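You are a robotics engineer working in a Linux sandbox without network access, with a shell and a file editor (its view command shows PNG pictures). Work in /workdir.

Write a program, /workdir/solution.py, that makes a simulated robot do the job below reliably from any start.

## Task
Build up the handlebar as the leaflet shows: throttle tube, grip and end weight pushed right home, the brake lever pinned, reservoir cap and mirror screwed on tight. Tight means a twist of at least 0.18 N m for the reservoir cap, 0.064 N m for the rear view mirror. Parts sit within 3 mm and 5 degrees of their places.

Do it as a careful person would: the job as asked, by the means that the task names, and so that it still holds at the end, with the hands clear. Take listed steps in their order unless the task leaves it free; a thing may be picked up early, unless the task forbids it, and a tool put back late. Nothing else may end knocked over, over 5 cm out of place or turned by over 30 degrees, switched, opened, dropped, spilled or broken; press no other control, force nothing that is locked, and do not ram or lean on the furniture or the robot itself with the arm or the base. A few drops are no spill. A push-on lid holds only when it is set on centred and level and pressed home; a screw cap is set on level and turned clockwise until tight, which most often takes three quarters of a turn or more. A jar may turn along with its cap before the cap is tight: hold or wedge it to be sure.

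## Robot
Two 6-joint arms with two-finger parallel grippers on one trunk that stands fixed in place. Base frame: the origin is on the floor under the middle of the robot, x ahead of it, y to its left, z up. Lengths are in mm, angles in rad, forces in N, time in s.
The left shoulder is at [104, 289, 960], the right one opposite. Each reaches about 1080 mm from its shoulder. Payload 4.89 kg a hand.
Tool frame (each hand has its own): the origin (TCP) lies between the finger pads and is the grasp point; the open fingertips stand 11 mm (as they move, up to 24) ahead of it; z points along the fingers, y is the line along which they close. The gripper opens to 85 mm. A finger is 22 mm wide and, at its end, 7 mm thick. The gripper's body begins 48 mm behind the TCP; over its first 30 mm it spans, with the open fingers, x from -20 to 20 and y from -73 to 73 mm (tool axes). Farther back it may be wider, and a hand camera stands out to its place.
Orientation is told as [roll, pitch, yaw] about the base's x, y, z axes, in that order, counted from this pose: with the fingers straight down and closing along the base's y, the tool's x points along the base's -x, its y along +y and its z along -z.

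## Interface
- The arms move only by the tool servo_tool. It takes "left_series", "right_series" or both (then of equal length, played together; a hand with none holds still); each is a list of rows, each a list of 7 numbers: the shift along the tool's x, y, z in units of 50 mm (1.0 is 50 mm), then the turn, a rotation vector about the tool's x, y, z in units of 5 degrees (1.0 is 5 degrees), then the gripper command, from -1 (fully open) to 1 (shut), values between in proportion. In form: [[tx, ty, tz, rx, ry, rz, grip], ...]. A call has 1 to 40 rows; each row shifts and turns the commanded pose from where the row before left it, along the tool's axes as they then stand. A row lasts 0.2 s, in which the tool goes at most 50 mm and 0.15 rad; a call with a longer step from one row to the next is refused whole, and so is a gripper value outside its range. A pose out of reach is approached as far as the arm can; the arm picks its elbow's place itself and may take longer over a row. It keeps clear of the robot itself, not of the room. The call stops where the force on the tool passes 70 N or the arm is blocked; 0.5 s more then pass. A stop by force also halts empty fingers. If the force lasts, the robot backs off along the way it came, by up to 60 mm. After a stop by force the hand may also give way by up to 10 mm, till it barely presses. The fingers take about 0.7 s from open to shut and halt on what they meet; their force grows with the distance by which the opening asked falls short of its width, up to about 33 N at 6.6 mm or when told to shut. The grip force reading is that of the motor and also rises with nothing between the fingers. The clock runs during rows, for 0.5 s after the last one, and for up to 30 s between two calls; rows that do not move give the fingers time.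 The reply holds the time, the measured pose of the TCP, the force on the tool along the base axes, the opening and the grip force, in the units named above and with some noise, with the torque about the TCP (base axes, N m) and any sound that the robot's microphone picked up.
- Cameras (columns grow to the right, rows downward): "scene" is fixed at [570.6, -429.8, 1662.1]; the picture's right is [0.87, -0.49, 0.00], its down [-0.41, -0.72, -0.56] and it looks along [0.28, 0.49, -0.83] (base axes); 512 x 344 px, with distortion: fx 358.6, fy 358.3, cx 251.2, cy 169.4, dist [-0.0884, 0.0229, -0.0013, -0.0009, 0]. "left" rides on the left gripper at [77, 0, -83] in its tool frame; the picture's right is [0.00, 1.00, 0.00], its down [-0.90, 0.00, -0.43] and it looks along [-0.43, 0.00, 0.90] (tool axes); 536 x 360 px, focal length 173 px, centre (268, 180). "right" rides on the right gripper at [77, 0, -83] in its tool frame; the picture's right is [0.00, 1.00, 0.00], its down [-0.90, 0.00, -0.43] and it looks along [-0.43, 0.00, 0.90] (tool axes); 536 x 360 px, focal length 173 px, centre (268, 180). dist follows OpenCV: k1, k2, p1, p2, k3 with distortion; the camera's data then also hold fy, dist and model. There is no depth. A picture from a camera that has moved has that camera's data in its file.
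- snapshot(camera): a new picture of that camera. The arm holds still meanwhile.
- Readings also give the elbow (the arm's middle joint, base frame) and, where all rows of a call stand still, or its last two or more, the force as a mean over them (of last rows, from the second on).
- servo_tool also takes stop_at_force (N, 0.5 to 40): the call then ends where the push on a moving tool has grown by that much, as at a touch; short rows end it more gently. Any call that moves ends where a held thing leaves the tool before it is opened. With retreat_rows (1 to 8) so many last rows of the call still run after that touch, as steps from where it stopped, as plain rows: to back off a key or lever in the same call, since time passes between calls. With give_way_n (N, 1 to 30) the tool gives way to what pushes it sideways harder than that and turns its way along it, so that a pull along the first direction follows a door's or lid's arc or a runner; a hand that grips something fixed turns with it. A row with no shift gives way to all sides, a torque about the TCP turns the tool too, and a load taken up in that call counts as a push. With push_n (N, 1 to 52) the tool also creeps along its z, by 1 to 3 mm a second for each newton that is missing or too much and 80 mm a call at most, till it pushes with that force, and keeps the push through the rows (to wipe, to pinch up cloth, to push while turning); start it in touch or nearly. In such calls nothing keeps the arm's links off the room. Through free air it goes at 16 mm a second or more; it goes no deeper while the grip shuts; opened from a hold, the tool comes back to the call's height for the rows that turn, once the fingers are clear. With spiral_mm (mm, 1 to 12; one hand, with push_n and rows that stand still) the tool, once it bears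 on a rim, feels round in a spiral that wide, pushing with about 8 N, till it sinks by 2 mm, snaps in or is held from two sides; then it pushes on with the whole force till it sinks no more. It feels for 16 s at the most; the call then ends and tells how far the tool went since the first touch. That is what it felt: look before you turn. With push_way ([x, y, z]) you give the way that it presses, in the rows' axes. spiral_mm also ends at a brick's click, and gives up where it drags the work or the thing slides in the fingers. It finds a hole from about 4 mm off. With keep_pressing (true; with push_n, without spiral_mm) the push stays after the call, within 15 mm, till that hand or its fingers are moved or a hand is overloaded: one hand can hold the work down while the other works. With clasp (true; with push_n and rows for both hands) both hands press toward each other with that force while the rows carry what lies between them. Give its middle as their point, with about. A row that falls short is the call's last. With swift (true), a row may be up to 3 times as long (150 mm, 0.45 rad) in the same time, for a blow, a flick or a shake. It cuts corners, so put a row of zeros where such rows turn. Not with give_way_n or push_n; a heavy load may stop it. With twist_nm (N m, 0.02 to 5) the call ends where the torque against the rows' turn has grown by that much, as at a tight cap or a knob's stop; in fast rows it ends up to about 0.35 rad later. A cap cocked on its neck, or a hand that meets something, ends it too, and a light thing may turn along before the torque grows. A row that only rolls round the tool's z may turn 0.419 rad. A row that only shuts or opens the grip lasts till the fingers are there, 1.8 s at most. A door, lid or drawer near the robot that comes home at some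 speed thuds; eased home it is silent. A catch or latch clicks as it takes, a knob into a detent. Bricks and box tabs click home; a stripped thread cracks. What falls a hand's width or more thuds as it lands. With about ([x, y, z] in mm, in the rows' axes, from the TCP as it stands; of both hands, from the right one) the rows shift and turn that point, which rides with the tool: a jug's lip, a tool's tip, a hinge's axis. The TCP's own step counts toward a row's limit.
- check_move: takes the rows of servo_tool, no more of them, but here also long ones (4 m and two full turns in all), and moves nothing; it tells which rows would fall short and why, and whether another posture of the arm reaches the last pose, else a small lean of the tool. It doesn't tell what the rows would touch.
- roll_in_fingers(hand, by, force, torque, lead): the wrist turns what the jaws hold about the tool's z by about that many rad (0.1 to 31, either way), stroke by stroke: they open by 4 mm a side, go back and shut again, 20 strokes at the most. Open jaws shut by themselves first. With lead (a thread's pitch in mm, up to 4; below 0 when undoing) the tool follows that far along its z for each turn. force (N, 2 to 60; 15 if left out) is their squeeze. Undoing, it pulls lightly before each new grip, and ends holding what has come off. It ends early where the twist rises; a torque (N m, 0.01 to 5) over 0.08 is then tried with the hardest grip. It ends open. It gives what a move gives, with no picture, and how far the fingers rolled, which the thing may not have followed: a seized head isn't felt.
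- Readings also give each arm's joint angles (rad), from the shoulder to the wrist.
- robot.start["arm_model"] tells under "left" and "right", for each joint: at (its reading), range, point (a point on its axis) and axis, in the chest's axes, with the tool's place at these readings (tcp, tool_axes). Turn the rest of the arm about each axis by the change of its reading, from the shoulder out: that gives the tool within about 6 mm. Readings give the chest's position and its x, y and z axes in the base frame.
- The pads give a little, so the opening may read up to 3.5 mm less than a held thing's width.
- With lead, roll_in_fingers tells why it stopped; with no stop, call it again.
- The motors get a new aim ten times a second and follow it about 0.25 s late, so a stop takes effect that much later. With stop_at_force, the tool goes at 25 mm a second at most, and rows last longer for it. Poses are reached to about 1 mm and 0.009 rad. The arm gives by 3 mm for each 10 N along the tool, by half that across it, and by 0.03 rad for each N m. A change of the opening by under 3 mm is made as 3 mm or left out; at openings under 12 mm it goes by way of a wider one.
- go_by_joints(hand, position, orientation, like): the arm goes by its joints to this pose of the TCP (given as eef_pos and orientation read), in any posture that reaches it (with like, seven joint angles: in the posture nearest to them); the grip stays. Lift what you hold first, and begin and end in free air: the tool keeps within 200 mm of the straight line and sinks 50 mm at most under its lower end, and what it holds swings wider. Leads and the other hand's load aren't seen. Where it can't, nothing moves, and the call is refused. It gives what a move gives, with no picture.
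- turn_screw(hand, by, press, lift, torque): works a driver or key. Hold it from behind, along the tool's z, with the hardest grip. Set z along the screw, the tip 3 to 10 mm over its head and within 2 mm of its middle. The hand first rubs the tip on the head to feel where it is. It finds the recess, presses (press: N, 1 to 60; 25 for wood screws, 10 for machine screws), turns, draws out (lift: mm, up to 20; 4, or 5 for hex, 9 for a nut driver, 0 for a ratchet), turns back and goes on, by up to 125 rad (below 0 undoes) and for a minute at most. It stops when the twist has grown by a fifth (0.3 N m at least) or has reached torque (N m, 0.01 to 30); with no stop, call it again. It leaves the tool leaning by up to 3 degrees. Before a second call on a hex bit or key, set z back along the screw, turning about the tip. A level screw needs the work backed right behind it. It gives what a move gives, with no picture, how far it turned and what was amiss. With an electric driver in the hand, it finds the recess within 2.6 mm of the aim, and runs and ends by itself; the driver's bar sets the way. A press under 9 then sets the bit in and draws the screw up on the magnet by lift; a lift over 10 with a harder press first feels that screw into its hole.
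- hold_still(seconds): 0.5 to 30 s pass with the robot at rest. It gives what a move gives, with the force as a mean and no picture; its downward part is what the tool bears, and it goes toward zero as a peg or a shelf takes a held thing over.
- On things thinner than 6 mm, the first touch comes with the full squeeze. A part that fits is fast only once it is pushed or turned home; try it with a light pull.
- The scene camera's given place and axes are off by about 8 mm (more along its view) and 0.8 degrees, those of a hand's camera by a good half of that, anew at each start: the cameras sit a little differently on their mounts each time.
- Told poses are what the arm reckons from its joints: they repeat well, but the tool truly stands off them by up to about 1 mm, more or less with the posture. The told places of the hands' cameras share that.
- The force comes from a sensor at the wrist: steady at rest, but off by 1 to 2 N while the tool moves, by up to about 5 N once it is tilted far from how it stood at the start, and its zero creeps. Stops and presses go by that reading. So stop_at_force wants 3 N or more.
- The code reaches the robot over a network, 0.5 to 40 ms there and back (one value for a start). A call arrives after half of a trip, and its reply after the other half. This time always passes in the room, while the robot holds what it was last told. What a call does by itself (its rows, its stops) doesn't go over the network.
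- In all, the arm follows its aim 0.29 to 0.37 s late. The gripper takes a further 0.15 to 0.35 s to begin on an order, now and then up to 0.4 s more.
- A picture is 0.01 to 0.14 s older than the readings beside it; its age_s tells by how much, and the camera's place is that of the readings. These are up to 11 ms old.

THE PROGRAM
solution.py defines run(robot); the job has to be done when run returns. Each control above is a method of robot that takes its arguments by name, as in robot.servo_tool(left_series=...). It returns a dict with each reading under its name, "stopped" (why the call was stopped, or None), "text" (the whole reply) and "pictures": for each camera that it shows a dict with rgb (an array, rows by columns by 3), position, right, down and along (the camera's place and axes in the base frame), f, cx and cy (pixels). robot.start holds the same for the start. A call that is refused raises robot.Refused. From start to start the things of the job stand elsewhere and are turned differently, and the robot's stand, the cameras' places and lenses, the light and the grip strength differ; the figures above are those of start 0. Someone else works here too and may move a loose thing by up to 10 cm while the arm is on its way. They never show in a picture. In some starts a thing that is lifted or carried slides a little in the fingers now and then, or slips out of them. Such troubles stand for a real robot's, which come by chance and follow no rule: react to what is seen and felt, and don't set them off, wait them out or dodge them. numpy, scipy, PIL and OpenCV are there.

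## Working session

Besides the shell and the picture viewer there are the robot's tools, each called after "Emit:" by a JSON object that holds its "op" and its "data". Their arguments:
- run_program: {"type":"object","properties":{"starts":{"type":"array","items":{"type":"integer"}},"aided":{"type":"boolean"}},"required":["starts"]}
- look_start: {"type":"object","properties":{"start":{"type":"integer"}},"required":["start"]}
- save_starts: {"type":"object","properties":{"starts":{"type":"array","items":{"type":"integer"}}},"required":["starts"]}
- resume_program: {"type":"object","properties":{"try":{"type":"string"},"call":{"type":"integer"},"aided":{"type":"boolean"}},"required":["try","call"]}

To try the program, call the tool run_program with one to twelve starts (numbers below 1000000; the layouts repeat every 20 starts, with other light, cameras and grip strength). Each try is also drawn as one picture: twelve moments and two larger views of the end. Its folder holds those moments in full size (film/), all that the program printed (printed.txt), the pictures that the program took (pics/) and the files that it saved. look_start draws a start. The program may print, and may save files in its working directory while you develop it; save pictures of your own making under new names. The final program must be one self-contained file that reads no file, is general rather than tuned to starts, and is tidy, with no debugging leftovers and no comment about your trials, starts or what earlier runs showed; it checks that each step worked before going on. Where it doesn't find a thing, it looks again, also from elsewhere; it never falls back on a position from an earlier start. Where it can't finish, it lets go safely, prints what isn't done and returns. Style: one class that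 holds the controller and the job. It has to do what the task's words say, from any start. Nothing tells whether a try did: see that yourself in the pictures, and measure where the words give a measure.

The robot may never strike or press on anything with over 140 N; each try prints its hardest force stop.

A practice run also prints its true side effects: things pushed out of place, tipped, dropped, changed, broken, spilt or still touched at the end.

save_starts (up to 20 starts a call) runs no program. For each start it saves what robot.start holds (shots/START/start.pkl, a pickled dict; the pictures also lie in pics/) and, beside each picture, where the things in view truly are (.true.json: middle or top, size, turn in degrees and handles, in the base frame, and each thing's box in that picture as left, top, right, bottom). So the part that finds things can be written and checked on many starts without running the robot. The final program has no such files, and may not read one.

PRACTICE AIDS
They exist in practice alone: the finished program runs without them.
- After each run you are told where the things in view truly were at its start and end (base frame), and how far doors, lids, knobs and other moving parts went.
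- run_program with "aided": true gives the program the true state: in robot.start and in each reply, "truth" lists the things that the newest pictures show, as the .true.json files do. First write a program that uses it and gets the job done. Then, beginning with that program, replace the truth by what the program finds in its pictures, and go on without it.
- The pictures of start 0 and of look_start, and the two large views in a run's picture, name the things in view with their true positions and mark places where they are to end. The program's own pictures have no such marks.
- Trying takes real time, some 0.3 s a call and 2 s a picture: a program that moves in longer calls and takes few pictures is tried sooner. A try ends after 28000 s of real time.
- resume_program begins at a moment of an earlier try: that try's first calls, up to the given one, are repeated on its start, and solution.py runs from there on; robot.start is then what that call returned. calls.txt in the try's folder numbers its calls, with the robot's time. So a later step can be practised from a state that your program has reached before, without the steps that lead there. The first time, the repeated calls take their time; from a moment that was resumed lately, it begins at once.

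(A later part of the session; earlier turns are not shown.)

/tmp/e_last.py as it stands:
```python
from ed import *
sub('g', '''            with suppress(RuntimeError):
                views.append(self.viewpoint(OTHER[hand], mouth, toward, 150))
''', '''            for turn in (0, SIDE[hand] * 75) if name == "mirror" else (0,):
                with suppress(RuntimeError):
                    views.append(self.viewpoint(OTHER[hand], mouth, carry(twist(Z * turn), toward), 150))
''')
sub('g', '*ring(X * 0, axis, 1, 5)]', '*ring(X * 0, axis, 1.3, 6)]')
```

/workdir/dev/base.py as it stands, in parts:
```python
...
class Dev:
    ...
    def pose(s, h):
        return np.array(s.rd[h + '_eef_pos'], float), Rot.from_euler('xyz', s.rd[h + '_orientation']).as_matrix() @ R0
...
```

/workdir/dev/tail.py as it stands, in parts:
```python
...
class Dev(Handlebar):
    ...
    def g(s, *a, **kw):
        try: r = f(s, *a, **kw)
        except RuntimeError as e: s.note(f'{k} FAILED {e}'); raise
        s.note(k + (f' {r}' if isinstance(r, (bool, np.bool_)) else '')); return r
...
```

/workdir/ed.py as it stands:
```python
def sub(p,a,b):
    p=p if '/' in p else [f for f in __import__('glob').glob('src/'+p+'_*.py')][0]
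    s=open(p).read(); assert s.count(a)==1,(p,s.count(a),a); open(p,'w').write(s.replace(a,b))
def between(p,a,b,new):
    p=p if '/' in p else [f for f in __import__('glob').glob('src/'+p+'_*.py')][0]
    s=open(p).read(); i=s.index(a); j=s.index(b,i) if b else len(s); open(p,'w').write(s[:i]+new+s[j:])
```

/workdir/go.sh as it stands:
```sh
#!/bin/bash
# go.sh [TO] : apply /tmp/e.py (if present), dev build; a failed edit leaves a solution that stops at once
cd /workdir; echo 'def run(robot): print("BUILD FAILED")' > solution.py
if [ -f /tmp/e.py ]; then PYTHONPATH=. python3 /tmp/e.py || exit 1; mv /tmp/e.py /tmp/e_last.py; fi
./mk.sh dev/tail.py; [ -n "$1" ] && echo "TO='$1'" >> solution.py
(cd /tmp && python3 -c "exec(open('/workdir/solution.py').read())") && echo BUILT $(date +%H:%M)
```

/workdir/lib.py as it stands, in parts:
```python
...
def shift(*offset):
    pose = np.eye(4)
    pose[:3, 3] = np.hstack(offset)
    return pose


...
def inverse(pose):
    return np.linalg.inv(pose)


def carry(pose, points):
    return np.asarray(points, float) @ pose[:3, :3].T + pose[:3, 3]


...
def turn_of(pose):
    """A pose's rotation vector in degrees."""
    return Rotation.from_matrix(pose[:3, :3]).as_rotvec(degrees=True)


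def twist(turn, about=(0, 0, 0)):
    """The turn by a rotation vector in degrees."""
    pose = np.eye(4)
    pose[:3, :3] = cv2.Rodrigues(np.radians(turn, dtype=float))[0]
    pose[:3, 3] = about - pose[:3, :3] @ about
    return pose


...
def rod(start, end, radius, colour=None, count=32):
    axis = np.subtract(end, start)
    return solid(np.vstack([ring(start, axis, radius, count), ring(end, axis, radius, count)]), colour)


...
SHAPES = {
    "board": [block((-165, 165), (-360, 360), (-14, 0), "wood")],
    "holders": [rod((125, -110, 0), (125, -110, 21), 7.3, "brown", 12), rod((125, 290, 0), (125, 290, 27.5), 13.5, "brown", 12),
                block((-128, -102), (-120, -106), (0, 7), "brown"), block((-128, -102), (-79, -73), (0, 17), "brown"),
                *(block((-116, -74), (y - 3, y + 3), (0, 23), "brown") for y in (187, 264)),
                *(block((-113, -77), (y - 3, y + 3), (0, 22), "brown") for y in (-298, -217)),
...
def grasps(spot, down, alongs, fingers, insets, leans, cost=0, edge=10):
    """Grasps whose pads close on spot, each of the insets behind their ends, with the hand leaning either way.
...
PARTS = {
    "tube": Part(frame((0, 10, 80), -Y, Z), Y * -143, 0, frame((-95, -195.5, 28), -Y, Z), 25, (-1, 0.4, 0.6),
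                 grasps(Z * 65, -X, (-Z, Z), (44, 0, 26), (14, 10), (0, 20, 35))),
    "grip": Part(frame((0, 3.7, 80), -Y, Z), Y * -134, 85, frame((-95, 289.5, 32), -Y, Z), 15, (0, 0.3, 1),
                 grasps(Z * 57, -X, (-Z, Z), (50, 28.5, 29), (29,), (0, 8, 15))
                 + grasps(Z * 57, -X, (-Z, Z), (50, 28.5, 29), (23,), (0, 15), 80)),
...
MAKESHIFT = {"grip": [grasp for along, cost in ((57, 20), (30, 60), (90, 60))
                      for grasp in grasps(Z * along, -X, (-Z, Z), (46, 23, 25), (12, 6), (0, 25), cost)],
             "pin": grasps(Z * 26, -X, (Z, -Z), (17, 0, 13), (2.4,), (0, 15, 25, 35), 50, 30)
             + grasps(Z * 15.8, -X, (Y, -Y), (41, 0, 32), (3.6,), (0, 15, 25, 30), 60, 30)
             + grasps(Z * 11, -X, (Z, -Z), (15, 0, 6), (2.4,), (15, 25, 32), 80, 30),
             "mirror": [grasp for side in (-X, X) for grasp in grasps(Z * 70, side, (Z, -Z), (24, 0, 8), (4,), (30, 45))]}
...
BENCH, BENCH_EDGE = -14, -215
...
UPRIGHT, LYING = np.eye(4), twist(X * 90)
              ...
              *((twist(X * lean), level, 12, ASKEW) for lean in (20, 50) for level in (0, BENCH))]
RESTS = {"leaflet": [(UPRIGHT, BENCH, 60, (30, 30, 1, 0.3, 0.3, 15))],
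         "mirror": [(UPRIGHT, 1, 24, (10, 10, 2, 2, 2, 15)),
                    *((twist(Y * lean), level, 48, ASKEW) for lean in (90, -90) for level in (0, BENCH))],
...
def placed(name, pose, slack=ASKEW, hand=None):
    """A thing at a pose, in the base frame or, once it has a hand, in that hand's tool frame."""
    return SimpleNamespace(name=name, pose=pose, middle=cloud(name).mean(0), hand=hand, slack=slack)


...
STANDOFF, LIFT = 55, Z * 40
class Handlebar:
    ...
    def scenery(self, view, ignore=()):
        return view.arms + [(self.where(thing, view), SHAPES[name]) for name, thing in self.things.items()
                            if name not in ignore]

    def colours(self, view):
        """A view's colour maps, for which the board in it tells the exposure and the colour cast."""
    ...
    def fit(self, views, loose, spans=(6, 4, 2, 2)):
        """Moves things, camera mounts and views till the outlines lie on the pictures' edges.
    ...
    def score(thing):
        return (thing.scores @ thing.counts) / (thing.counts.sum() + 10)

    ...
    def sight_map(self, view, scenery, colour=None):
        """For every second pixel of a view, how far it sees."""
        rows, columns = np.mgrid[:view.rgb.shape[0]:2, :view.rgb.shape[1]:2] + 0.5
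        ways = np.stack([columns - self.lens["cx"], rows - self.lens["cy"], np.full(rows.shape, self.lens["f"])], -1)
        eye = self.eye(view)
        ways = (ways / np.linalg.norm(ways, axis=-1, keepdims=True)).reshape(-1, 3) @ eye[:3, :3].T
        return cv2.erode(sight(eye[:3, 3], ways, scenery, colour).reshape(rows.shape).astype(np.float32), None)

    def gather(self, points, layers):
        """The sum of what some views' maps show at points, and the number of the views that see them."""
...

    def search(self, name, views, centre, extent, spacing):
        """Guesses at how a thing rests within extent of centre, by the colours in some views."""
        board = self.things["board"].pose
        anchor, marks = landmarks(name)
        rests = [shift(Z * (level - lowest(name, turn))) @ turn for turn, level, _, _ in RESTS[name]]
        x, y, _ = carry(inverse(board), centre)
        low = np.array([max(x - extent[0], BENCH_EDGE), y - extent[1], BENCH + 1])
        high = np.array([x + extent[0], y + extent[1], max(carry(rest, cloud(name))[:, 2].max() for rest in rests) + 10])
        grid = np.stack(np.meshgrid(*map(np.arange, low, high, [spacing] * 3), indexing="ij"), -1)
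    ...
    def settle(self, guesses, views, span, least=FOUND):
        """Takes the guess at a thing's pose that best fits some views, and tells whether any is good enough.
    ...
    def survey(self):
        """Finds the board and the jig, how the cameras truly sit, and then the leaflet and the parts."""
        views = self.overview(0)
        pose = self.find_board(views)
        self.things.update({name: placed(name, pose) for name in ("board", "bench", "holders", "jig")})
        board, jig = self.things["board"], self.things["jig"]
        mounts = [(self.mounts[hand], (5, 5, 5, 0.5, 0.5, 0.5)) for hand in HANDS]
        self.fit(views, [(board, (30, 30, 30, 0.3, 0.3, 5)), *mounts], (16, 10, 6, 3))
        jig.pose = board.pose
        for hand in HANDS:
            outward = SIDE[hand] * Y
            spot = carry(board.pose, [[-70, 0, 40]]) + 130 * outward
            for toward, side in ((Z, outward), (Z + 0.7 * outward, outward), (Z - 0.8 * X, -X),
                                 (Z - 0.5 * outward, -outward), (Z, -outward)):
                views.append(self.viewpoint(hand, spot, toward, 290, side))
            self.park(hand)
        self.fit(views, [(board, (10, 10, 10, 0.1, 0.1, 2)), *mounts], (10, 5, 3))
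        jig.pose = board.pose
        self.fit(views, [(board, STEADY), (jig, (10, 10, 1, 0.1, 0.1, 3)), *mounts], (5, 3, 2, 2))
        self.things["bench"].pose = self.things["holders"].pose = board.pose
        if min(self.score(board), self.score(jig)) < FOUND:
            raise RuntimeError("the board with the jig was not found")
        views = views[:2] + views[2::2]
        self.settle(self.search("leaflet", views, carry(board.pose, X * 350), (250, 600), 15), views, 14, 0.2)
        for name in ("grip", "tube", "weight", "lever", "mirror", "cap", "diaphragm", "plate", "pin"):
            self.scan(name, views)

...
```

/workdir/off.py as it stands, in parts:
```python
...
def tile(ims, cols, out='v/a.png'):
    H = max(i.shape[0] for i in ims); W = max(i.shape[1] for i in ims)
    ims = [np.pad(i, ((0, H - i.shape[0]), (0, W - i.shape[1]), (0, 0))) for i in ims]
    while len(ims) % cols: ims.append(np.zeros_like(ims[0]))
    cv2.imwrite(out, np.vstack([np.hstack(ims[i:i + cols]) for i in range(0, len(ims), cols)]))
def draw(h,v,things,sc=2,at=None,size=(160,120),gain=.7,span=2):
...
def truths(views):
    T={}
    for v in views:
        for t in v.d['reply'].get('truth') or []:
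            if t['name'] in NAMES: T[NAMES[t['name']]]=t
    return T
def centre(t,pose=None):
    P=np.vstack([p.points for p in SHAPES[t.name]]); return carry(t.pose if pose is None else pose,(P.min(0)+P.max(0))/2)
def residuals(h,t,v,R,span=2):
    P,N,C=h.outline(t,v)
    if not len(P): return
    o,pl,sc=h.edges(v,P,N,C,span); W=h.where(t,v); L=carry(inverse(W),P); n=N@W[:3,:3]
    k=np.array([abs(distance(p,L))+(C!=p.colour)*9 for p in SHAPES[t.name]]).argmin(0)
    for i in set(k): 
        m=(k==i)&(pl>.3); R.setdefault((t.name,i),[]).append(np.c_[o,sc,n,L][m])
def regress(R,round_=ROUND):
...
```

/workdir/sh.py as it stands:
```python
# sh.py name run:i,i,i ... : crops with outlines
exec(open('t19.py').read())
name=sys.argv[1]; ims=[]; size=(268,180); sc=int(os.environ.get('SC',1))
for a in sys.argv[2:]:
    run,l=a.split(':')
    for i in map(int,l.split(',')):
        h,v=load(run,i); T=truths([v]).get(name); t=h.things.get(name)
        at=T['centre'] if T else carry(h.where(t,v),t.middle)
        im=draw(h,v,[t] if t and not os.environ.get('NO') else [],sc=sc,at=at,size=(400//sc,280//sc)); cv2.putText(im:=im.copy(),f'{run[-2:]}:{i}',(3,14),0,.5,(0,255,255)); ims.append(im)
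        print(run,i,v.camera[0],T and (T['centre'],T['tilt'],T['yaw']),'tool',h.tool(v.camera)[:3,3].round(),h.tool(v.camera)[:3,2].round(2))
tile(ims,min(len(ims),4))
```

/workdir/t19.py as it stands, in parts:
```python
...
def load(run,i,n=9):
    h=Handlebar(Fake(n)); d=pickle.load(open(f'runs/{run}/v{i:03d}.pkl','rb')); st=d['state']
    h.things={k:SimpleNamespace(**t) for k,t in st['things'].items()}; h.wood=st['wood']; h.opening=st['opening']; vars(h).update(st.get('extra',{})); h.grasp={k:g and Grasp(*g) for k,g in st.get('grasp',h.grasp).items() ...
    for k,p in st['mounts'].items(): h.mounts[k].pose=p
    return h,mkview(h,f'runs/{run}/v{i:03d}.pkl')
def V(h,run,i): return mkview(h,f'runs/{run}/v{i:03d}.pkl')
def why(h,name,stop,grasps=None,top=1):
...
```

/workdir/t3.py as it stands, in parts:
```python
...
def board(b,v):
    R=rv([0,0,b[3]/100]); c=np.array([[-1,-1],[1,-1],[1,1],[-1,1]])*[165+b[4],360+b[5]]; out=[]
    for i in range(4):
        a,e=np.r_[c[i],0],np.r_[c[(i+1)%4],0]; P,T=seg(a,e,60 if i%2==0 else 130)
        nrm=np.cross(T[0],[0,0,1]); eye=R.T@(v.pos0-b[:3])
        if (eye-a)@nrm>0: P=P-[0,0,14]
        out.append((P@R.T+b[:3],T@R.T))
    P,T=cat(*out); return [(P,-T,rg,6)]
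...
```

```bash
cd /workdir && cat > /tmp/a.py <<'EOF'
exec(open('t19.py').read())
for run,i in (('054_start24',60),('054_start5',61),('054_start6',72)):
    h,v=load(run,i); t=h.things['pin']; B=h.things['board'].pose; L=inverse(B)@h.things['leaflet'].pose
    print(run,(centre(t)-B[:3,3]).round(),t.pose[:3,2],'leaflet',L[:3,3].round(),turn_of(L).round(), 'foot', carry(L,[[-96,-210,0],[-96,210,0]]).round())
    why(h,'pin',(t.pose,LIFT),MAKESHIFT['pin']+PARTS['pin'].grasps[5:16])
EOF
timeout 300 python3 /tmp/a.py | cut -c1-150; SC=2 timeout 100 python3 sh.py pin 054_start24:57,58 054_start5:58,59 054_start6:69,70,72,81 >/dev/null
```

```text
054_start24 [150. -72.   6.] [ 0.5   0.87 -0.02] leaflet [244.  -7. -11.] [-0.  1. 13.] foot [[ 197. -234.   -9.]
 [ 104.  176.  -11.]]
l 0 2 82 [ 0.3 -0.9 -0.4] {'board': -31.7, 'bench': -17.7, 'holders': -14.0, 'jig': -56.6, 'leaflet': -48.3, 'cap': -30.0, 'plate': -25.8}
l 1 4 57 [ 0.3 -0.7 -0.7] {'board': -6.8, 'jig': -26.4, 'leaflet': -36.7}
l 2 4 34 [ 0.4 -0.5 -0.7] {'board': -6.8, 'jig': -20.1, 'leaflet': -14.8}
l 3 5 69 [ 0.4 -0.3 -0.9] {'board': -4.3, 'leaflet': -7.1}
l 4 4 40 [ 0.7 -0.1 -0.7] {'board': -6.7, 'jig': -18.6, 'leaflet': -6.6, 'tube': 0.3, 'grip': -4.2}
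l 5 4 49 [ 0.8  0.  -0.6] {'board': -6.9, 'holders': 2.2, 'jig': -29.0, 'leaflet': -1.7, 'tube': -22.3, 'grip': -26.8, 'weight': -10.2}
l 8 4 49 [ 0.8  0.  -0.6] {'board': -6.9, 'holders': 2.2, 'jig': -29.0, 'leaflet': -1.7, 'tube': -22.3, 'grip': -26.8, 'weight': -11.3}
l 9 4 39 [ 0.7 -0.1 -0.7] {'board': -6.7, 'jig': -18.6, 'leaflet': -6.6, 'tube': 0.3, 'grip': -4.2}
l 10 5 68 [ 0.4 -0.3 -0.9] {'board': -4.3, 'leaflet': -7.1}
l 11 4 32 [ 0.4 -0.5 -0.7] {'board': -6.8, 'jig': -20.1, 'leaflet': -0.8}
l 12 4 55 [ 0.3 -0.7 -0.7] {'board': -6.8, 'jig': -26.4, 'leaflet': -5.0}
l 13 2 79 [ 0.3 -0.9 -0.4] {'board': -31.7, 'bench': -17.7, 'holders': -14.0, 'jig': -56.6, 'leaflet': -15.2, 'cap': -30.0, 'plate': -25.8, 'tube': 1.
l 21 4 29 [ 0.5 -0.3 -0.8] {'board': 0.6, 'jig': -14.5, 'leaflet': -10.6, 'tube': -8.8, 'grip': -7.3}
l 22 4 50 [ 0.5 -0.3 -0.8] {'board': 0.6, 'jig': -10.0, 'leaflet': -11.6, 'tube': -8.3, 'grip': -7.8}
l 23 4 50 [ 0.5 -0.3 -0.8] {'board': 0.6, 'jig': -10.0, 'leaflet': -11.6, 'tube': -8.3, 'grip': -7.8}
l 24 5 64 [ 0.4 -0.3 -0.9] {'board': -2.9, 'jig': -1.2, 'leaflet': -9.5, 'tube': -3.1, 'grip': -7.6}
l 25 4 27 [ 0.5 -0.3 -0.8] {'board': -7.0, 'jig': -14.5, 'leaflet': -6.2, 'tube': -9.4, 'grip': -8.0}
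l 26 4 27 [ 0.5 -0.3 -0.8] {'board': -7.0, 'jig': -14.5, 'leaflet': -6.2, 'tube': -9.4, 'grip': -8.0}
l 27 5 51 [ 0.4 -0.3 -0.9] {'board': -6.6, 'jig': -7.7, 'leaflet': -6.3, 'tube': -9.7, 'grip': -8.0}
l 28 4 78 [ 0.2 -0.7 -0.6] {'board': -6.4, 'jig': -41.7, 'leaflet': -41.7}
l 29 4 55 [ 0.3 -0.7 -0.7] {'board': -6.2, 'jig': -27.0, 'leaflet': -27.1}
l 30 5 77 [ 0.3 -0.5 -0.8] {'board': -4.1, 'leaflet': -11.9}
l 31 4 41 [ 0.7 -0.1 -0.7] {'board': -5.8, 'jig': -18.1, 'leaflet': 3.2, 'tube': -6.0, 'grip': -10.5}
l 32 4 52 [ 0.8  0.  -0.6] {'board': -6.5, 'holders': 2.8, 'jig': -29.6, 'tube': -19.9, 'grip': -24.4, 'weight': -15.3}
l 33 2 84 [ 0.8  0.1 -0.6] {'board': -6.3, 'holders': -5.0, 'jig': -34.8, 'tube': -24.8, 'grip': -29.2, 'weight': -26.6}
l 34 2 85 [ 0.8  0.1 -0.6] {'board': -6.3, 'holders': -5.0, 'jig': -34.8, 'tube': -24.8, 'grip': -29.2, 'weight': -26.6}
l 35 4 52 [ 0.8  0.  -0.6] {'board': -6.5, 'holders': 2.8, 'jig': -29.6, 'tube': -19.9, 'grip': -24.4, 'weight': -15.3}
l 36 4 41 [ 0.7 -0.1 -0.7] {'board': -5.8, 'jig': -18.1, 'leaflet': 3.2, 'tube': -6.0, 'grip': -10.5, 'weight': 0.6}
l 37 5 75 [ 0.3 -0.5 -0.8] {'board': -4.1}
l 38 4 53 [ 0.3 -0.7 -0.7] {'board': -6.2, 'jig': -27.0}
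l 39 4 76 [ 0.2 -0.7 -0.6] {'board': -6.4, 'jig': -41.7, 'leaflet': -8.4}
l 42 2 83 [ 0.3 -0.9 -0.4] {'board': -32.3, 'bench': -18.3, 'holders': -13.5, 'jig': -57.6, 'leaflet': -48.0, 'cap': -30.7, 'plate': -24.9}
l 43 4 59 [ 0.3 -0.7 -0.7] {'board': -7.0, 'jig': -27.3, 'leaflet': -37.1}
l 44 4 35 [ 0.4 -0.5 -0.7] {'board': -6.9, 'jig': -21.0, 'leaflet': -15.4}
l 45 5 70 [ 0.4 -0.3 -0.9] {'board': -6.4, 'leaflet': -8.8}
l 46 4 41 [ 0.7 -0.1 -0.7] {'board': -6.9, 'jig': -19.5, 'leaflet': -8.3, 'tube': -0.1, 'grip': -4.6}
l 47 4 51 [ 0.8  0.  -0.6] {'board': -6.9, 'bench': 2.9, 'holders': 1.5, 'jig': -29.9, 'leaflet': -3.1, 'tube': -23.1, 'grip': -27.6, 'weight': -10.9}
r 2 3 83 [ 0.4 -0.5 -0.7] {'board': -6.8, 'jig': -8.9, 'leaflet': -14.8}
r 3 6 35 [ 0.5 -0.3 -0.8] {'board': -6.3, 'jig': -1.9, 'leaflet': -5.4, 'grip': 3.6}
r 4 8 36 [ 0.7 -0.1 -0.7] {'board': -6.7, 'jig': 2.3, 'leaflet': -6.6, 'tube': 0.3, 'grip': -4.2}
r 5 9 33 [ 0.6  0.1 -0.8] {'board': -5.1, 'leaflet': -6.2, 'grip': 2.3}
r 6 10 37 [ 0.6  0.3 -0.7] {'board': -5.5, 'jig': 1.4, 'leaflet': -3.5, 'tube': -0.6, 'grip': -5.1, 'weight': 3.9}
r 7 10 31 [ 0.6  0.3 -0.7] {'board': -5.5, 'jig': 1.4, 'leaflet': -3.5, 'tube': -0.6, 'grip': -5.1, 'weight': 3.9}
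r 8 9 27 [ 0.6  0.1 -0.8] {'board': -5.1, 'leaflet': -6.2, 'grip': 2.3}
r 9 8 30 [ 0.7 -0.1 -0.7] {'board': -6.7, 'jig': 2.3, 'leaflet': -6.6, 'tube': 0.3, 'grip': -4.2}
r 10 6 28 [ 0.5 -0.3 -0.8] {'board': -6.3, 'jig': -1.9, 'leaflet': -5.4, 'grip': 3.6}
r 11 3 75 [ 0.4 -0.5 -0.7] {'board': -6.8, 'jig': -8.9, 'leaflet': -0.8}
r 14 6 28 [ 0.3 -0.2 -0.9] {'board': -3.9, 'leaflet': -6.5}
r 15 6 26 [ 0.4 -0.2 -0.9] {'board': -5.3, 'leaflet': -6.4}
r 16 6 26 [ 0.4 -0.2 -0.9] {'board': -5.3, 'leaflet': -6.4}
r 17 6 36 [ 0.5 -0.3 -0.8] {'board': -4.1, 'jig': -3.4, 'leaflet': -8.3, 'grip': 1.1}
r 18 6 39 [ 0.6 -0.4 -0.7] {'board': 0.5, 'jig': -10.3, 'leaflet': -9.5, 'tube': -3.3, 'grip': -7.8, 'weight': -5.1}
r 19 6 39 [ 0.6 -0.4 -0.7] {'board': 0.5, 'jig': -10.3, 'leaflet': -9.5, 'tube': -3.3, 'grip': -7.8, 'weight': -5.1}
r 20 6 36 [ 0.5 -0.3 -0.8] {'board': 0.6, 'jig': 1.3, 'leaflet': -10.6}
r 21 6 22 [ 0.4 -0.3 -0.9] {'board': 0.7, 'leaflet': -12.6, 'tube': 3.4, 'grip': -1.0}
r 22 6 25 [ 0.5 -0.3 -0.8] {'board': 0.6, 'jig': -6.4, 'leaflet': -11.6, 'tube': -8.3, 'grip': -7.8}
r 23 6 25 [ 0.5 -0.3 -0.8] {'board': 0.6, 'jig': -6.4, 'leaflet': -11.6, 'tube': -8.3, 'grip': -7.8}
r 24 6 22 [ 0.4 -0.3 -0.9] {'board': -2.9, 'jig': -1.2, 'leaflet': -9.5, 'tube': -3.1, 'grip': -7.6}
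r 25 6 19 [ 0.4 -0.2 -0.9] {'board': -5.3, 'jig': 3.2, 'leaflet': -6.4, 'tube': 1.2, 'grip': -3.2}
r 26 6 19 [ 0.4 -0.2 -0.9] {'board': -5.3, 'jig': 3.2, 'leaflet': -6.4, 'tube': 1.2, 'grip': -3.2}
r 27 6 21 [ 0.3 -0.2 -0.9] {'board': -3.9, 'leaflet': -6.5}
r 30 4 57 [ 0.4 -0.5 -0.7] {'board': -5.9, 'jig': -5.7, 'leaflet': -5.2}
r 31 8 25 [ 0.4  0.  -0.9] {'board': -1.8, 'leaflet': -0.5}
r 32 9 26 [ 0.3  0.3 -0.9] {'board': 0.1, 'leaflet': -0.2}
r 33 10 30 [ 0.4  0.4 -0.8] {'board': -0.2, 'leaflet': 1.3}
r 34 10 24 [ 0.4  0.4 -0.8] {'board': -0.2, 'leaflet': 1.3}
r 35 9 20 [ 0.3  0.3 -0.9] {'board': 0.1, 'leaflet': -0.2}
r 36 8 19 [ 0.4  0.  -0.9] {'board': -1.8, 'leaflet': -0.5}
r 37 4 49 [ 0.4 -0.5 -0.7] {'board': -5.9, 'jig': -5.7}
r 44 3 84 [ 0.4 -0.5 -0.7] {'board': -6.9, 'jig': -9.2, 'leaflet': -15.4}
r 45 6 35 [ 0.5 -0.3 -0.8] {'board': -7.0, 'jig': -2.9, 'leaflet': -6.8, 'grip': 3.3}
r 46 8 35 [ 0.7 -0.1 -0.7] {'board': -6.9, 'jig': 1.9, 'leaflet': -8.3, 'tube': -0.1, 'grip': -4.6}
r 47 9 37 [ 0.7  0.1 -0.7] {'board': -7.0, 'jig': -1.0, 'leaflet': -5.7, 'tube': -3.0, 'grip': -7.5, 'weight': -1.4}
r 48 10 37 [ 0.6  0.3 -0.7] {'board': -6.6, 'jig': 0.8, 'leaflet': -5.5, 'tube': -1.2, 'grip': -5.7, 'weight': 3.4}
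r 49 10 39 [ 0.6  0.5 -0.7] {'board': -5.0, 'leaflet': -5.5, 'grip': 2.3}
r 50 12 43 [ 0.6  0.6 -0.6] {'board': -5.0, 'jig': -0.7, 'leaflet': -4.5, 'tube': 2.1, 'grip': 2.5, 'weight': 3.4}
054_start5 [191. -92.  -9.] [-0.53  0.8   0.27] leaflet [317.  49. -13.] [ 0.  0. -4.] foot [[ 206. -154.  -14.]
 [ 235.  265.  -11.]]
l 40 2 89 [ 0.8 -0.3 -0.5] {'board': -25.0, 'bench': -11.0, 'holders': -22.4, 'jig': -63.0, 'tube': -46.9, 'grip': -51.4, 'weight': -12.1}
r 0 7 22 [ 0.4 -0.1 -0.9] {'board': -0.0, 'bench': -0.2}
r 1 7 19 [ 0.4  0.  -0.9] {'board': 0.6, 'bench': 0.3}
r 2 6 30 [ 0.3  0.2 -0.9] {'board': 0.7, 'bench': 0.2}
r 3 6 63 [ 0.1  0.4 -0.9] {'board': -1.4, 'bench': -2.1}
r 4 4 42 [ 0.1  0.7 -0.7] {'board': -4.4, 'bench': -3.0, 'holders': 3.5}
r 5 3 39 [ 0.2  0.8 -0.6] {'board': -7.0, 'bench': -5.0, 'holders': -1.5, 'lever': 1.1}
r 6 1 65 [ 0.1  0.9 -0.4] {'board': -7.0, 'bench': -11.9, 'holders': -2.9, 'lever': -8.5}
r 7 1 72 [ 0.1  0.9 -0.4] {'board': -7.0, 'bench': -18.1, 'holders': -2.9, 'lever': -8.5}
r 8 3 44 [ 0.2  0.8 -0.6] {'board': -7.0, 'bench': -5.0, 'holders': -1.5, 'lever': 1.1}
r 9 4 47 [ 0.1  0.7 -0.7] {'board': -4.4, 'bench': -3.0}
r 10 6 68 [ 0.1  0.4 -0.9] {'board': -1.4, 'bench': -2.1}
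r 11 6 33 [ 0.3  0.2 -0.9] {'board': 0.7, 'bench': 0.2}
r 12 7 21 [ 0.4  0.  -0.9] {'board': 0.6, 'bench': 0.3}
r 13 7 24 [ 0.4 -0.1 -0.9] {'board': -0.0, 'bench': -0.2}
r 14 4 65 [ 0.1  0.4 -0.9] {'board': -4.5, 'bench': -10.5, 'leaflet': -3.7}
r 15 3 31 [ 0.2  0.4 -0.9] {'board': -5.1, 'bench': -11.8, 'leaflet': 1.8}
r 16 3 31 [ 0.2  0.4 -0.9] {'board': -5.1, 'bench': -11.8, 'leaflet': 1.8}
r 17 3 33 [ 0.3  0.5 -0.8] {'board': 0.6, 'bench': -9.6, 'leaflet': -1.9}
r 18 3 36 [ 0.4  0.5 -0.8] {'bench': -6.2, 'leaflet': -5.8}
r 19 3 36 [ 0.4  0.5 -0.8] {'bench': -6.2, 'leaflet': -5.8}
r 20 3 33 [ 0.3  0.5 -0.8] {'bench': -6.1, 'leaflet': -5.5}
r 21 5 22 [ 0.3  0.5 -0.8] {'bench': -6.1, 'leaflet': -5.5}
r 22 5 24 [ 0.4  0.5 -0.8] {'bench': -6.2, 'leaflet': -5.8, 'lever': 1.4}
r 23 5 24 [ 0.4  0.5 -0.8] {'bench': -6.2, 'leaflet': -5.8, 'lever': 1.4}
r 24 5 22 [ 0.3  0.5 -0.8] {'board': 0.6, 'bench': -9.6, 'leaflet': -1.9}
r 25 5 20 [ 0.2  0.4 -0.9] {'board': -5.1, 'bench': -11.8, 'leaflet': 1.8}
r 26 5 20 [ 0.2  0.4 -0.9] {'board': -5.1, 'bench': -11.8, 'leaflet': 1.8}
r 27 6 54 [ 0.1  0.4 -0.9] {'board': -4.5, 'bench': -10.5, 'leaflet': 1.7}
r 28 7 24 [ 0.4 -0.1 -0.9] {'bench': -3.9, 'holders': 2.6, 'leaflet': 0.4}
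r 29 7 26 [ 0.4  0.  -0.9] {'bench': -3.5, 'leaflet': -1.0}
r 30 6 38 [ 0.3  0.2 -0.9] {'bench': -3.6, 'leaflet': -2.7}
r 31 4 54 [ 0.1  0.7 -0.7] {'board': 0.8, 'bench': -6.6}
r 32 3 51 [ 0.2  0.8 -0.6] {'board': -7.0, 'bench': -8.5, 'holders': -1.4, 'lever': 1.3}
r 33 3 90 [ 0.1  0.9 -0.5] {'board': -6.9, 'bench': -8.6, 'holders': -0.4, 'leaflet': -0.9, 'lever': 2.2}
r 34 3 97 [ 0.1  0.9 -0.5] {'board': -6.9, 'bench': -10.9, 'holders': -0.4, 'leaflet': -0.9, 'lever': 2.2}
r 35 3 56 [ 0.2  0.8 -0.6] {'board': -7.0, 'bench': -8.5, 'holders': -1.4, 'lever': 1.3}
r 36 4 60 [ 0.1  0.7 -0.7] {'board': 1.0, 'bench': -6.6}
r 37 6 42 [ 0.3  0.2 -0.9] {'bench': -3.6, 'leaflet': -2.7}
r 38 7 29 [ 0.4  0.  -0.9] {'bench': -3.5, 'leaflet': -1.0}
r 39 7 26 [ 0.4 -0.1 -0.9] {'bench': -3.9, 'holders': 2.6, 'leaflet': 0.4}
r 40 7 45 [ 0.5 -0.4 -0.8] {'board': -3.1, 'bench': -2.5, 'holders': 3.7, 'jig': 3.7, 'tube': 2.7, 'grip': -1.8, 'weight': 0.9}
r 41 7 31 [ 0.5 -0.3 -0.8] {'board': -2.4, 'bench': -2.3}
r 42 7 22 [ 0.4 -0.1 -0.9] {'board': -1.7, 'bench': -2.0, 'holders': 3.8}
r 43 7 19 [ 0.4  0.  -0.9] {'board': -1.2, 'bench': -1.5, 'holders': 3.5}
r 44 6 31 [ 0.3  0.2 -0.9] {'board': -1.1, 'bench': -1.5, 'holders': 2.7}
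r 45 6 64 [ 0.1  0.4 -0.9] {'board': -3.3, 'bench': -3.9, 'holders': 3.3}
r 46 4 43 [ 0.1  0.7 -0.7] {'board': -5.7, 'bench': -4.9, 'holders': 2.4}
r 47 3 39 [ 0.2  0.8 -0.6] {'board': -7.0, 'bench': -7.1, 'holders': -1.5, 'lever': 0.8}
r 48 1 65 [ 0.1  0.9 -0.4] {'board': -7.0, 'bench': -12.4, 'holders': -2.8, 'lever': -8.9}
054_start6 [154. -96.   8.] [-0.57  0.82  0.02] leaflet [336.  76. -11.] [-0.  0. -3.] foot [[ 229. -128.  -10.]
 [ 252.  291.  -11.]]
l 0 6 63 [ 0.4 -0.4 -0.8] {'board': 1.5, 'holders': 2.7, 'jig': -6.0, 'lever': -5.2}
l 1 1 80 [ 0.7 -0.  -0.7] {'board': -4.8, 'holders': -6.0, 'jig': -41.2, 'tube': -11.9, 'grip': -13.5, 'weight': -5.1, 'lever': -3.6}
l 12 1 87 [ 0.7 -0.  -0.7] {'board': -4.8, 'holders': -6.0, 'jig': -41.2, 'tube': -8.4, 'grip': -11.6, 'weight': -5.1, 'lever': -4.0}
l 13 6 72 [ 0.4 -0.4 -0.8] {'board': 1.5, 'holders': 2.7, 'jig': -6.0, 'lever': -5.2}
l 28 2 77 [ 0.6 -0.2 -0.7] {'board': -3.0, 'holders': -1.8, 'jig': -34.7, 'tube': -0.2, 'grip': -4.6, 'lever': -6.3}
l 39 2 85 [ 0.6 -0.2 -0.7] {'board': -3.0, 'holders': -1.8, 'jig': -34.7, 'tube': -0.2, 'grip': -4.6, 'lever': -6.3}
l 40 9 35 [ 0.6 -0.5 -0.6] {'board': -2.8, 'holders': -1.3, 'jig': -39.8, 'tube': -18.5, 'grip': -22.8, 'lever': -10.7}
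l 41 8 32 [ 0.5 -0.5 -0.7] {'board': 0.1, 'holders': 0.1, 'jig': -29.4, 'tube': 0.2, 'grip': 1.7, 'lever': -4.1}
l 42 6 64 [ 0.4 -0.4 -0.8] {'board': 0.2, 'holders': 0.7, 'jig': -7.0, 'lever': -4.3}
r 0 8 29 [ 0.5 -0.3 -0.8] {'board': -1.0, 'holders': -0.4, 'jig': -2.8, 'lever': -4.1}
r 1 7 21 [ 0.4 -0.2 -0.9] {'board': 1.9, 'holders': 2.4, 'lever': -5.0}
r 2 7 16 [ 0.3 -0.1 -1. ] {'board': 2.3, 'holders': 2.1, 'lever': -3.5}
r 3 7 31 [ 0.1  0.1 -1. ] {'board': 2.9, 'holders': 2.9}
r 4 6 20 [ 0.1  0.4 -0.9] {'board': -0.3, 'holders': -0.5}
r 5 6 41 [ 0.   0.5 -0.8] {'board': -0.8, 'holders': -0.6}
r 6 5 31 [ 0.   0.7 -0.7] {'board': -3.3, 'holders': -3.1}
r 7 5 39 [ 0.   0.7 -0.7] {'board': -3.3, 'holders': -3.1}
r 8 6 47 [ 0.   0.5 -0.8] {'board': -0.8, 'holders': -0.6}
r 9 6 25 [ 0.1  0.4 -0.9] {'board': -0.3, 'holders': -0.5}
r 10 7 36 [ 0.1  0.1 -1. ] {'board': 2.9, 'holders': 2.9}
r 11 7 20 [ 0.3 -0.1 -1. ] {'board': 2.3, 'holders': 2.1}
r 12 7 25 [ 0.4 -0.2 -0.9] {'board': 1.9, 'holders': 2.4, 'lever': -5.0}
r 13 8 32 [ 0.5 -0.3 -0.8] {'board': -1.0, 'holders': -0.4, 'lever': -4.1}
r 14 7 31 [ 0.1  0.1 -1. ] {'board': 0.9}
r 15 6 22 [ 0.2  0.2 -1. ] {'board': -0.6}
r 16 6 22 [ 0.2  0.2 -1. ] {'board': -0.6}
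r 17 7 45 [ 0.1  0.1 -1. ] {'board': 2.1}
r 18 6 22 [ 0.2  0.2 -1. ] {'board': 3.2}
r 19 6 22 [ 0.2  0.2 -1. ] {'board': 3.2}
r 20 7 59 [ 0.1  0.1 -1. ] {'board': 3.4}
r 21 7 49 [ 0.1  0.1 -1. ] {'board': 3.4}
r 22 6 11 [ 0.2  0.2 -1. ] {'board': 3.2}
r 23 6 11 [ 0.2  0.2 -1. ] {'board': 3.2}
r 24 7 35 [ 0.1  0.1 -1. ] {'board': 2.1}
r 25 6 11 [ 0.2  0.2 -1. ] {'board': -0.6}
r 26 6 11 [ 0.2  0.2 -1. ] {'board': -0.6}
r 27 7 20 [ 0.1  0.1 -1. ] {'board': 0.9}
r 28 7 28 [ 0.5 -0.3 -0.8] {'board': -0.9, 'holders': 0.6, 'lever': -5.3}
r 29 7 28 [ 0.6 -0.1 -0.8] {'board': -2.8, 'holders': -2.7, 'lever': -3.9}
r 30 7 16 [ 0.3 -0.1 -1. ] {'board': 2.2, 'holders': 3.9, 'lever': 3.5}
r 31 6 20 [ 0.1  0.4 -0.9] {'board': -0.3, 'holders': 0.8}
r 32 6 54 [ 0.   0.5 -0.8] {'board': -0.8, 'holders': 1.2}
r 33 5 30 [ 0.   0.7 -0.7] {'board': -3.1, 'holders': 0.4}
r 34 5 37 [ 0.   0.7 -0.7] {'board': -3.1, 'holders': 0.4}
r 35 6 60 [ 0.   0.5 -0.8] {'board': -0.8, 'holders': 1.2}
r 36 6 25 [ 0.1  0.4 -0.9] {'board': -0.3, 'holders': 0.8}
r 37 7 20 [ 0.3 -0.1 -1. ] {'board': 2.2, 'holders': 3.9}
r 38 7 25 [ 0.4 -0.2 -0.9] {'board': 1.7, 'holders': 2.9}
r 39 7 31 [ 0.5 -0.3 -0.8] {'board': -0.9, 'holders': 0.6, 'lever': -5.3}
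r 40 7 72 [ 0.4 -0.6 -0.6] {'board': 3.1, 'holders': 2.4, 'jig': -8.0, 'tube': -1.3, 'grip': -5.8, 'weight': -3.1, 'lever': -4.0}
r 41 7 67 [ 0.4 -0.6 -0.7] {'board': 3.0, 'holders': 2.2, 'jig': -8.6, 'lever': -4.0}
r 42 8 69 [ 0.3 -0.5 -0.8] {'board': 3.1, 'holders': 2.6, 'jig': -2.3, 'lever': -4.0}
r 43 7 21 [ 0.4 -0.2 -0.9] {'board': 0.5, 'holders': 0.2, 'lever': -5.0}
r 44 7 16 [ 0.3 -0.1 -1. ] {'board': 0.9, 'holders': -0.1, 'lever': -3.5}
r 45 7 32 [ 0.1  0.1 -1. ] {'board': 1.5, 'holders': 0.7}
r 46 6 20 [ 0.1  0.4 -0.9] {'board': -2.1, 'holders': -2.4}
r 47 6 41 [ 0.   0.5 -0.8] {'board': -2.5, 'holders': -2.4}
r 48 5 31 [ 0.   0.7 -0.7] {'board': -5.3, 'holders': -4.8}
r 49 3 49 [-0.   0.8 -0.5] {'board': -6.5, 'holders': -5.8}
r 50 2 86 [-0.1  0.9 -0.4] {'board': -7.0, 'bench': 2.8, 'holders': -6.1}
```

View /workdir/v/a.png

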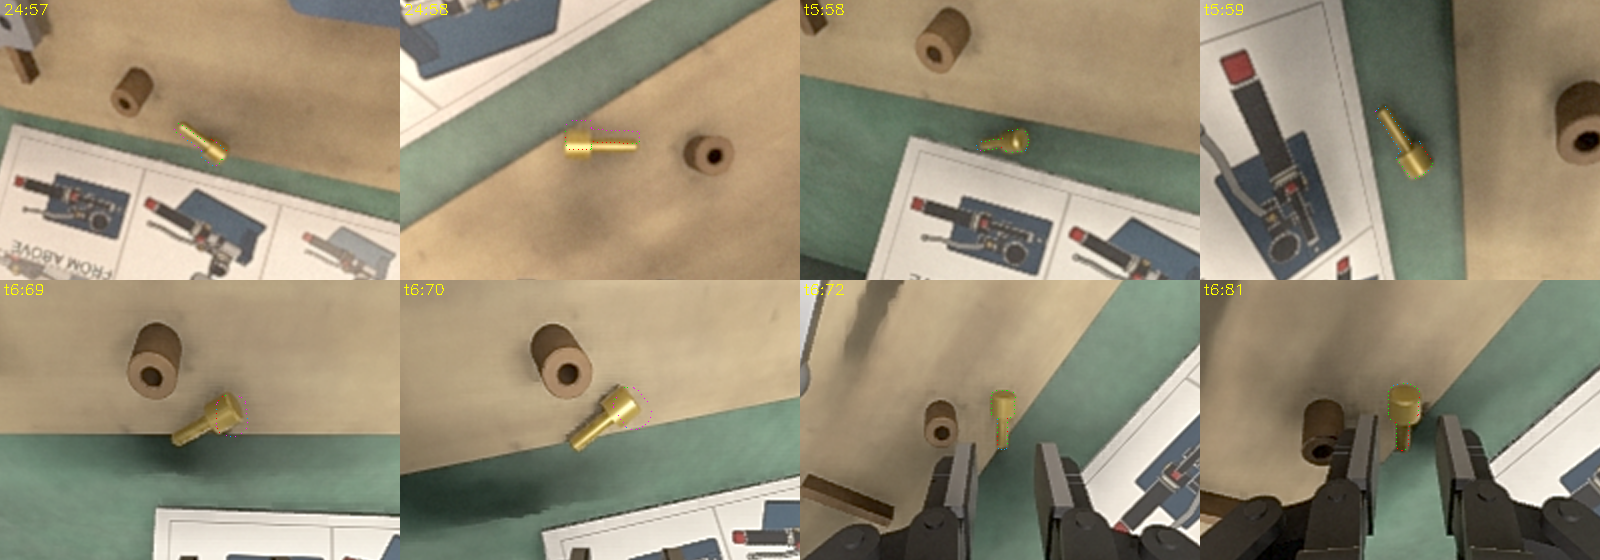

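```bash
cd /workdir && cat > /tmp/a.py <<'EOF'
exec(open('t19.py').read())
ims=[]
h,v=load('054_start24',13)
for i in (1,2,9,11): ims.append(draw(h,V(h,'054_start24',i),[h.things['leaflet']],sc=1))
h,v=load('054_start6',81)
for i in (69,81): ims.append(draw(h,V(h,'054_start6',i),[h.things['holders']],sc=4,at=carry(h.things['board'].pose,(125,-110,15)),size=(134,90)))
tile(ims,3)
for run in sorted(glob.glob('runs/0[45]*')):
    if not os.path.exists(run+'/v013.pkl') or run<'runs/047' or run[5:8] in('050','051','053'): continue
    h,v=load(run[5:],13); T=truths([V(h,run[5:],i) for i in range(1,13)]).get('leaflet'); t=h.things['leaflet']
    print(run[5:],(t.pose[:3,3]-T['centre'])[:2].round(),round((turn_of(t.pose)[2]-T['yaw'])%180-90),round(h.score(t),2),end=' | ')
EOF
timeout 300 python3 /tmp/a.py
```

```text
047_start0 [1. 0.] 1 0.69 | 047_start16 [-15.   4.] 8 0.3 | 047_start17 [3. 0.] 1 0.63 | 047_start18 [2. 0.] 0 0.67 | Traceback (most recent call last):
  File "/tmp/a.py", line 10, in <module>
    h,v=load(run[5:],13); T=truths([V(h,run[5:],i) for i in range(1,13)]).get('leaflet'); t=h.things['leaflet']
                                                                                            ~~~~~~~~^^^^^^^^^^^
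KeyError: 'leaflet'
```

View /workdir/v/a.png

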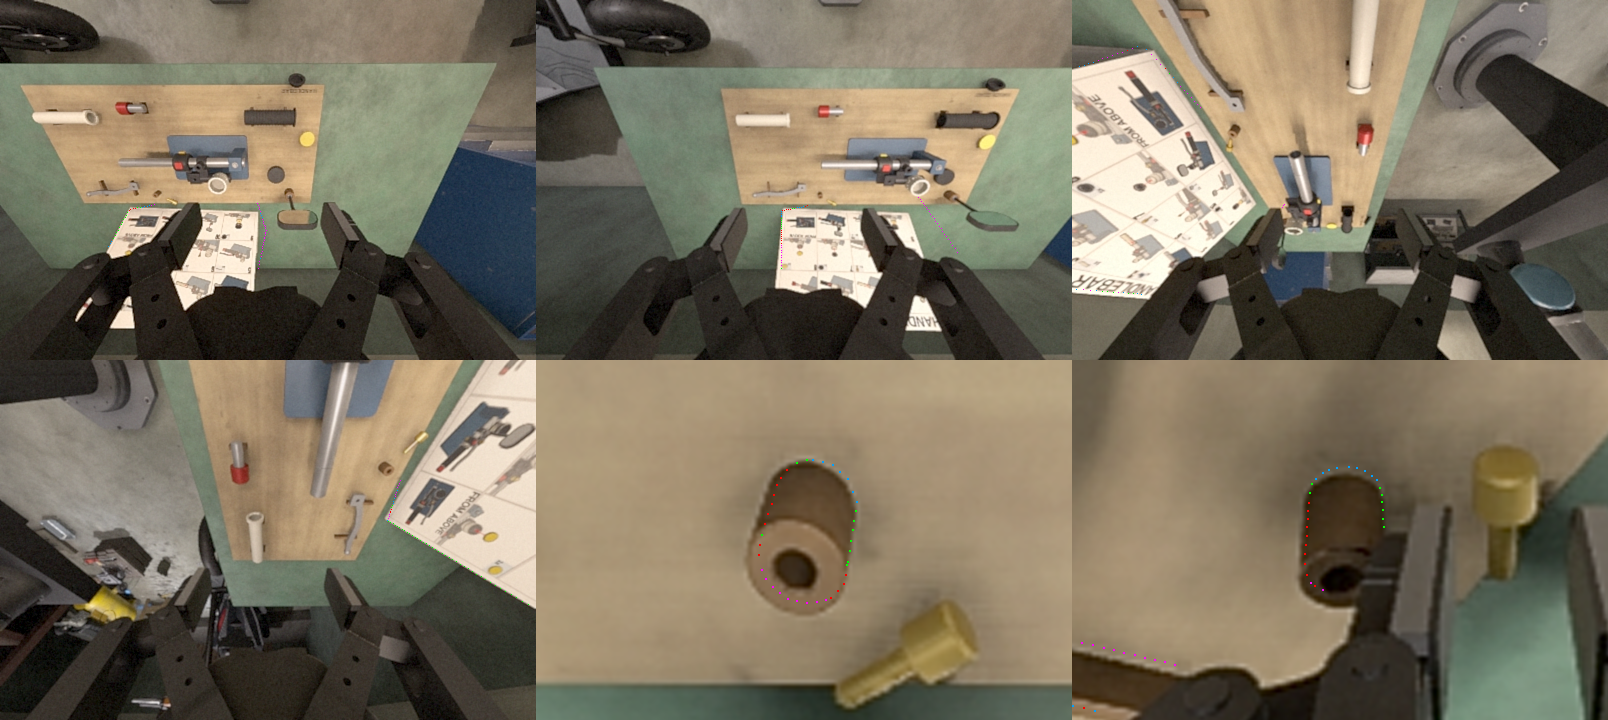

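```bash
cd /workdir && cat > /tmp/e.py <<'EOF'
from ed import *
sub('e', '''    def search(self, name''', '''    def find_leaflet(self, views):
        """Guesses at the leaflet behind the board: where its face would be white just inside its border, and not outside."""
        layers = [(view, self.colours(view)["white"], self.sight_map(view, self.scenery(view, ["bench"]))) for view in views]
        rise, along = np.mgrid[-25:295:10, -700:701:10]
        face = np.dstack([96 * (rise / 265 - 1), along, rise])
        found = []
        for x, yaw in product(range(260, 480, 10), range(-27, 28, 3)):
            pose = self.things["board"].pose @ shift(x, 0, BENCH) @ twist(Z * yaw)
            total, count = self.gather(carry(pose, face), layers)
            outer, whole, inner = (np.convolve((total - 0.35 * count)[cut:len(rise) - cut].sum(0), np.ones(49 - 2 * cut), "same")
                                   for cut in (0, 3, 6))
            contrast = 2 * whole - outer - inner
            found.append((contrast.max(), pose @ shift(Y * along[0, contrast.argmax()])))
        found.sort(key=lambda entry_: -entry_[0])
        return [placed("leaflet", pose, (20, 20, 1, 0.3, 0.3, 5)) for _, pose in found[:4]]

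    def search(self, name''')
sub('g', '''self.settle(self.search("leaflet", views, carry(board.pose, X * 350), (250, 600), 15), views, 14, 0.2)''', '''self.settle(self.find_leaflet(views), views, 10, 0)''')
sub('c', '''RESTS = {"leaflet": [(UPRIGHT, BENCH, 60, (30, 30, 1, 0.3, 0.3, 15))],
         "mirror"''', '''RESTS = {"mirror"''')
EOF
./go.sh; cat > t31.py <<'EOF'
exec(open('t19.py').read())
for run in sorted(glob.glob('runs/0[45]*')):
    if not os.path.exists(run+'/v013.pkl') or run<'runs/047' or run[5:8] in('050','051','053','048'): continue
    h,v=load(run[5:],13); vs=[V(h,run[5:],i) for i in range(1,13)]; T=truths(vs).get('leaflet'); h.things={k:h.things[k] for k in ('board','bench','holders','jig')}
    vs=vs[:2]+vs[2::2]; t0=time.time(); g=h.find_leaflet(vs); e=(g[0].pose[:3,3]-T['centre'])[:2].round(); h.settle(g,vs,10,0); t=h.things['leaflet']
    print(run[5:],e,(t.pose[:3,3]-T['centre'])[:2].round(),round((turn_of(t.pose)[2]-T['yaw'])%180-90),round(h.score(t),2),f'{time.time()-t0:.0f}s',flush=True)
EOF
timeout 550 python3 t31.py | paste - - 
```

```text
BUILT 01:28
047_start0 [ 1. -6.] [4. 0.] 1 0.68 2s	047_start16 [6. 1.] [1. 0.] 0 0.62 2s
047_start17 [ 2. -4.] [3. 0.] 1 0.64 2s	047_start18 [-3.  2.] [1. 0.] 0 0.67 2s
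047_start7 [-1. -1.] [3. 0.] 0 0.63 2s	049_start0 [ 1. -6.] [3. 0.] 1 0.68 2s
049_start18 [-3.  2.] [2. 0.] 0 0.68 2s	049_start3 [4. 0.] [ 1. -1.] 0 0.63 2s
049_start7 [-1. -1.] [2. 0.] 0 0.63 2s	052_start1 [4. 5.] [1. 1.] 0 0.57 2s
052_start2 [1. 9.] [1. 2.] 1 0.67 2s	052_start20 [ 1. -6.] [4. 0.] 1 0.63 2s
052_start23 [5. 0.] [ 3. -0.] 0 0.69 2s	052_start37 [ 3. -6.] [ 3. -2.] 0 0.63 2s
052_start4 [6. 0.] [ 3. -2.] 1 0.6 2s	054_start21 [4. 4.] [2. 0.] 0 0.65 2s
054_start22 [ 2. -0.] [3. 4.] 0 0.64 2s	054_start24 [6. 1.] [ 5. -1.] 0 0.64 2s
054_start5 [-1.  2.] [3. 1.] 0 0.65 2s	054_start6 [-0. -5.] [2. 1.] 0 0.68 2s
054_start8 [-0. -0.] [ 5. -2.] 0 0.6 2s	
```

```bash
cd /workdir && cat > /tmp/a.py <<'EOF'
exec(open('t19.py').read())
for r,hh,x,y in ((7.3,21,125,-110),(7.6,23,125,-110),(7.8,24,125,-110),(8,25,125,-110)):
    SHAPES['holders'][0]=rod((x,y,0),(x,y,hh),r,'brown'); R={}
    for run,ids in (('054_start6',(69,70,71,72,76,80,81)),('054_start24',(57,58,59)),('054_start5',(58,59,60))):
        for i in ids:
            h,v=load(run,i); b=placed('board',h.things['board'].pose); j=placed('jig',h.things['jig'].pose); t=h.things['holders']
            h.fit([v],[(b,(1e-3,)*6),(j,(1e-3,)*6),(v,(2,2,2,.2,.2,.2))],(4,2,2)); residuals(h,t,v,R,4)
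    regress({k:v for k,v in R.items() if k[1]==0},set())
EOF
timeout 300 python3 /tmp/a.py; NO=1 timeout 100 python3 sh.py diaphragm 054_start6:112,113,114,115,163,164,174,175 | cut -c1-90; grep -n "\[3[0-9][0-9]\] \(STOP\|MISS\)\|\[4[0-9][0-9]\] \(STOP\|MISS\)" runs/054_start6/log.txt | cut -c1-200 | head; grep "diaphragm let_go" runs/054_start6/log.txt | cut -c1-100
```

```text
('holders', np.int64(0)) 454 [117.7, 132.3, -117.3, -102.7, 0.0, 21.0] x0,x1,y0,y1,z0,z1 [-0.6  0.6 -0.6 -0.1  1.1  1.5] mad 1.05 0.46
('holders', np.int64(0)) 483 [117.4, 132.6, -117.6, -102.4, 0.0, 23.0] x0,x1,y0,y1,z0,z1 [-0.3  0.3 -0.3 -0.4  1.   0.2] mad 0.64 0.42
('holders', np.int64(0)) 497 [117.2, 132.8, -117.8, -102.2, 0.0, 24.0] x0,x1,y0,y1,z0,z1 [-0.1  0.1 -0.2 -0.6  1.  -0.6] mad 0.67 0.4
('holders', np.int64(0)) 517 [117.0, 133.0, -118.0, -102.0, 0.0, 25.0] x0,x1,y0,y1,z0,z1 [ 0.1 -0.1 -0.1 -0.8  1.  -1.4] mad 0.89 0.43
054_start6 112 r ([848.0, 80.0, 893.0], 0, 71.0) tool [743.  24. 942.] [ 0.94  0.12 -0.32]
054_start6 113 l ([871.0, 60.0, 934.0], 36, 81.0) tool [860.  55. 950.] [ 0.54  0.24 -0.81
054_start6 114 l ([879.0, 134.0, 905.0], 8, 140.0) tool [880. 136. 926.] [-0.07 -0.12 -0.9
054_start6 115 l ([902.0, 84.0, 916.0], 42, 40.0) tool [904.  97. 932.] [-0.12 -0.65 -0.75
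054_start6 163 l ([932.0, 349.0, 785.0], 0, 165.0) tool [932. 352. 808.] [-0.01 -0.26 -0.9
054_start6 164 r ([699.0, 17.0, 760.0], 0, -124.0) tool [701.  13. 851.] [ 0.54 -0.24 -0.8
054_start6 174 l ([848.0, 80.0, 867.0], 0, -112.0) tool [847.  80. 916.] [ 0.   -0.01 -1. 
054_start6 175 r ([848.0, 80.0, 867.0], 0, -112.0) tool [743.  25. 944.] [ 0.94  0.12 -0.3
[306 v112 640s] diaphragm let_go off [-0.2 -0.2  0.1] 0.3 s.38/69,.72/28
[438 v163 893s] diaphragm let_go at [-114.5   18.5   15.2] tilt 0 s.47/58
[470 v175 956s] diaphragm let_go off [-2.7 -0.2  5. ] 13.3 s.52/32,.25/34
```

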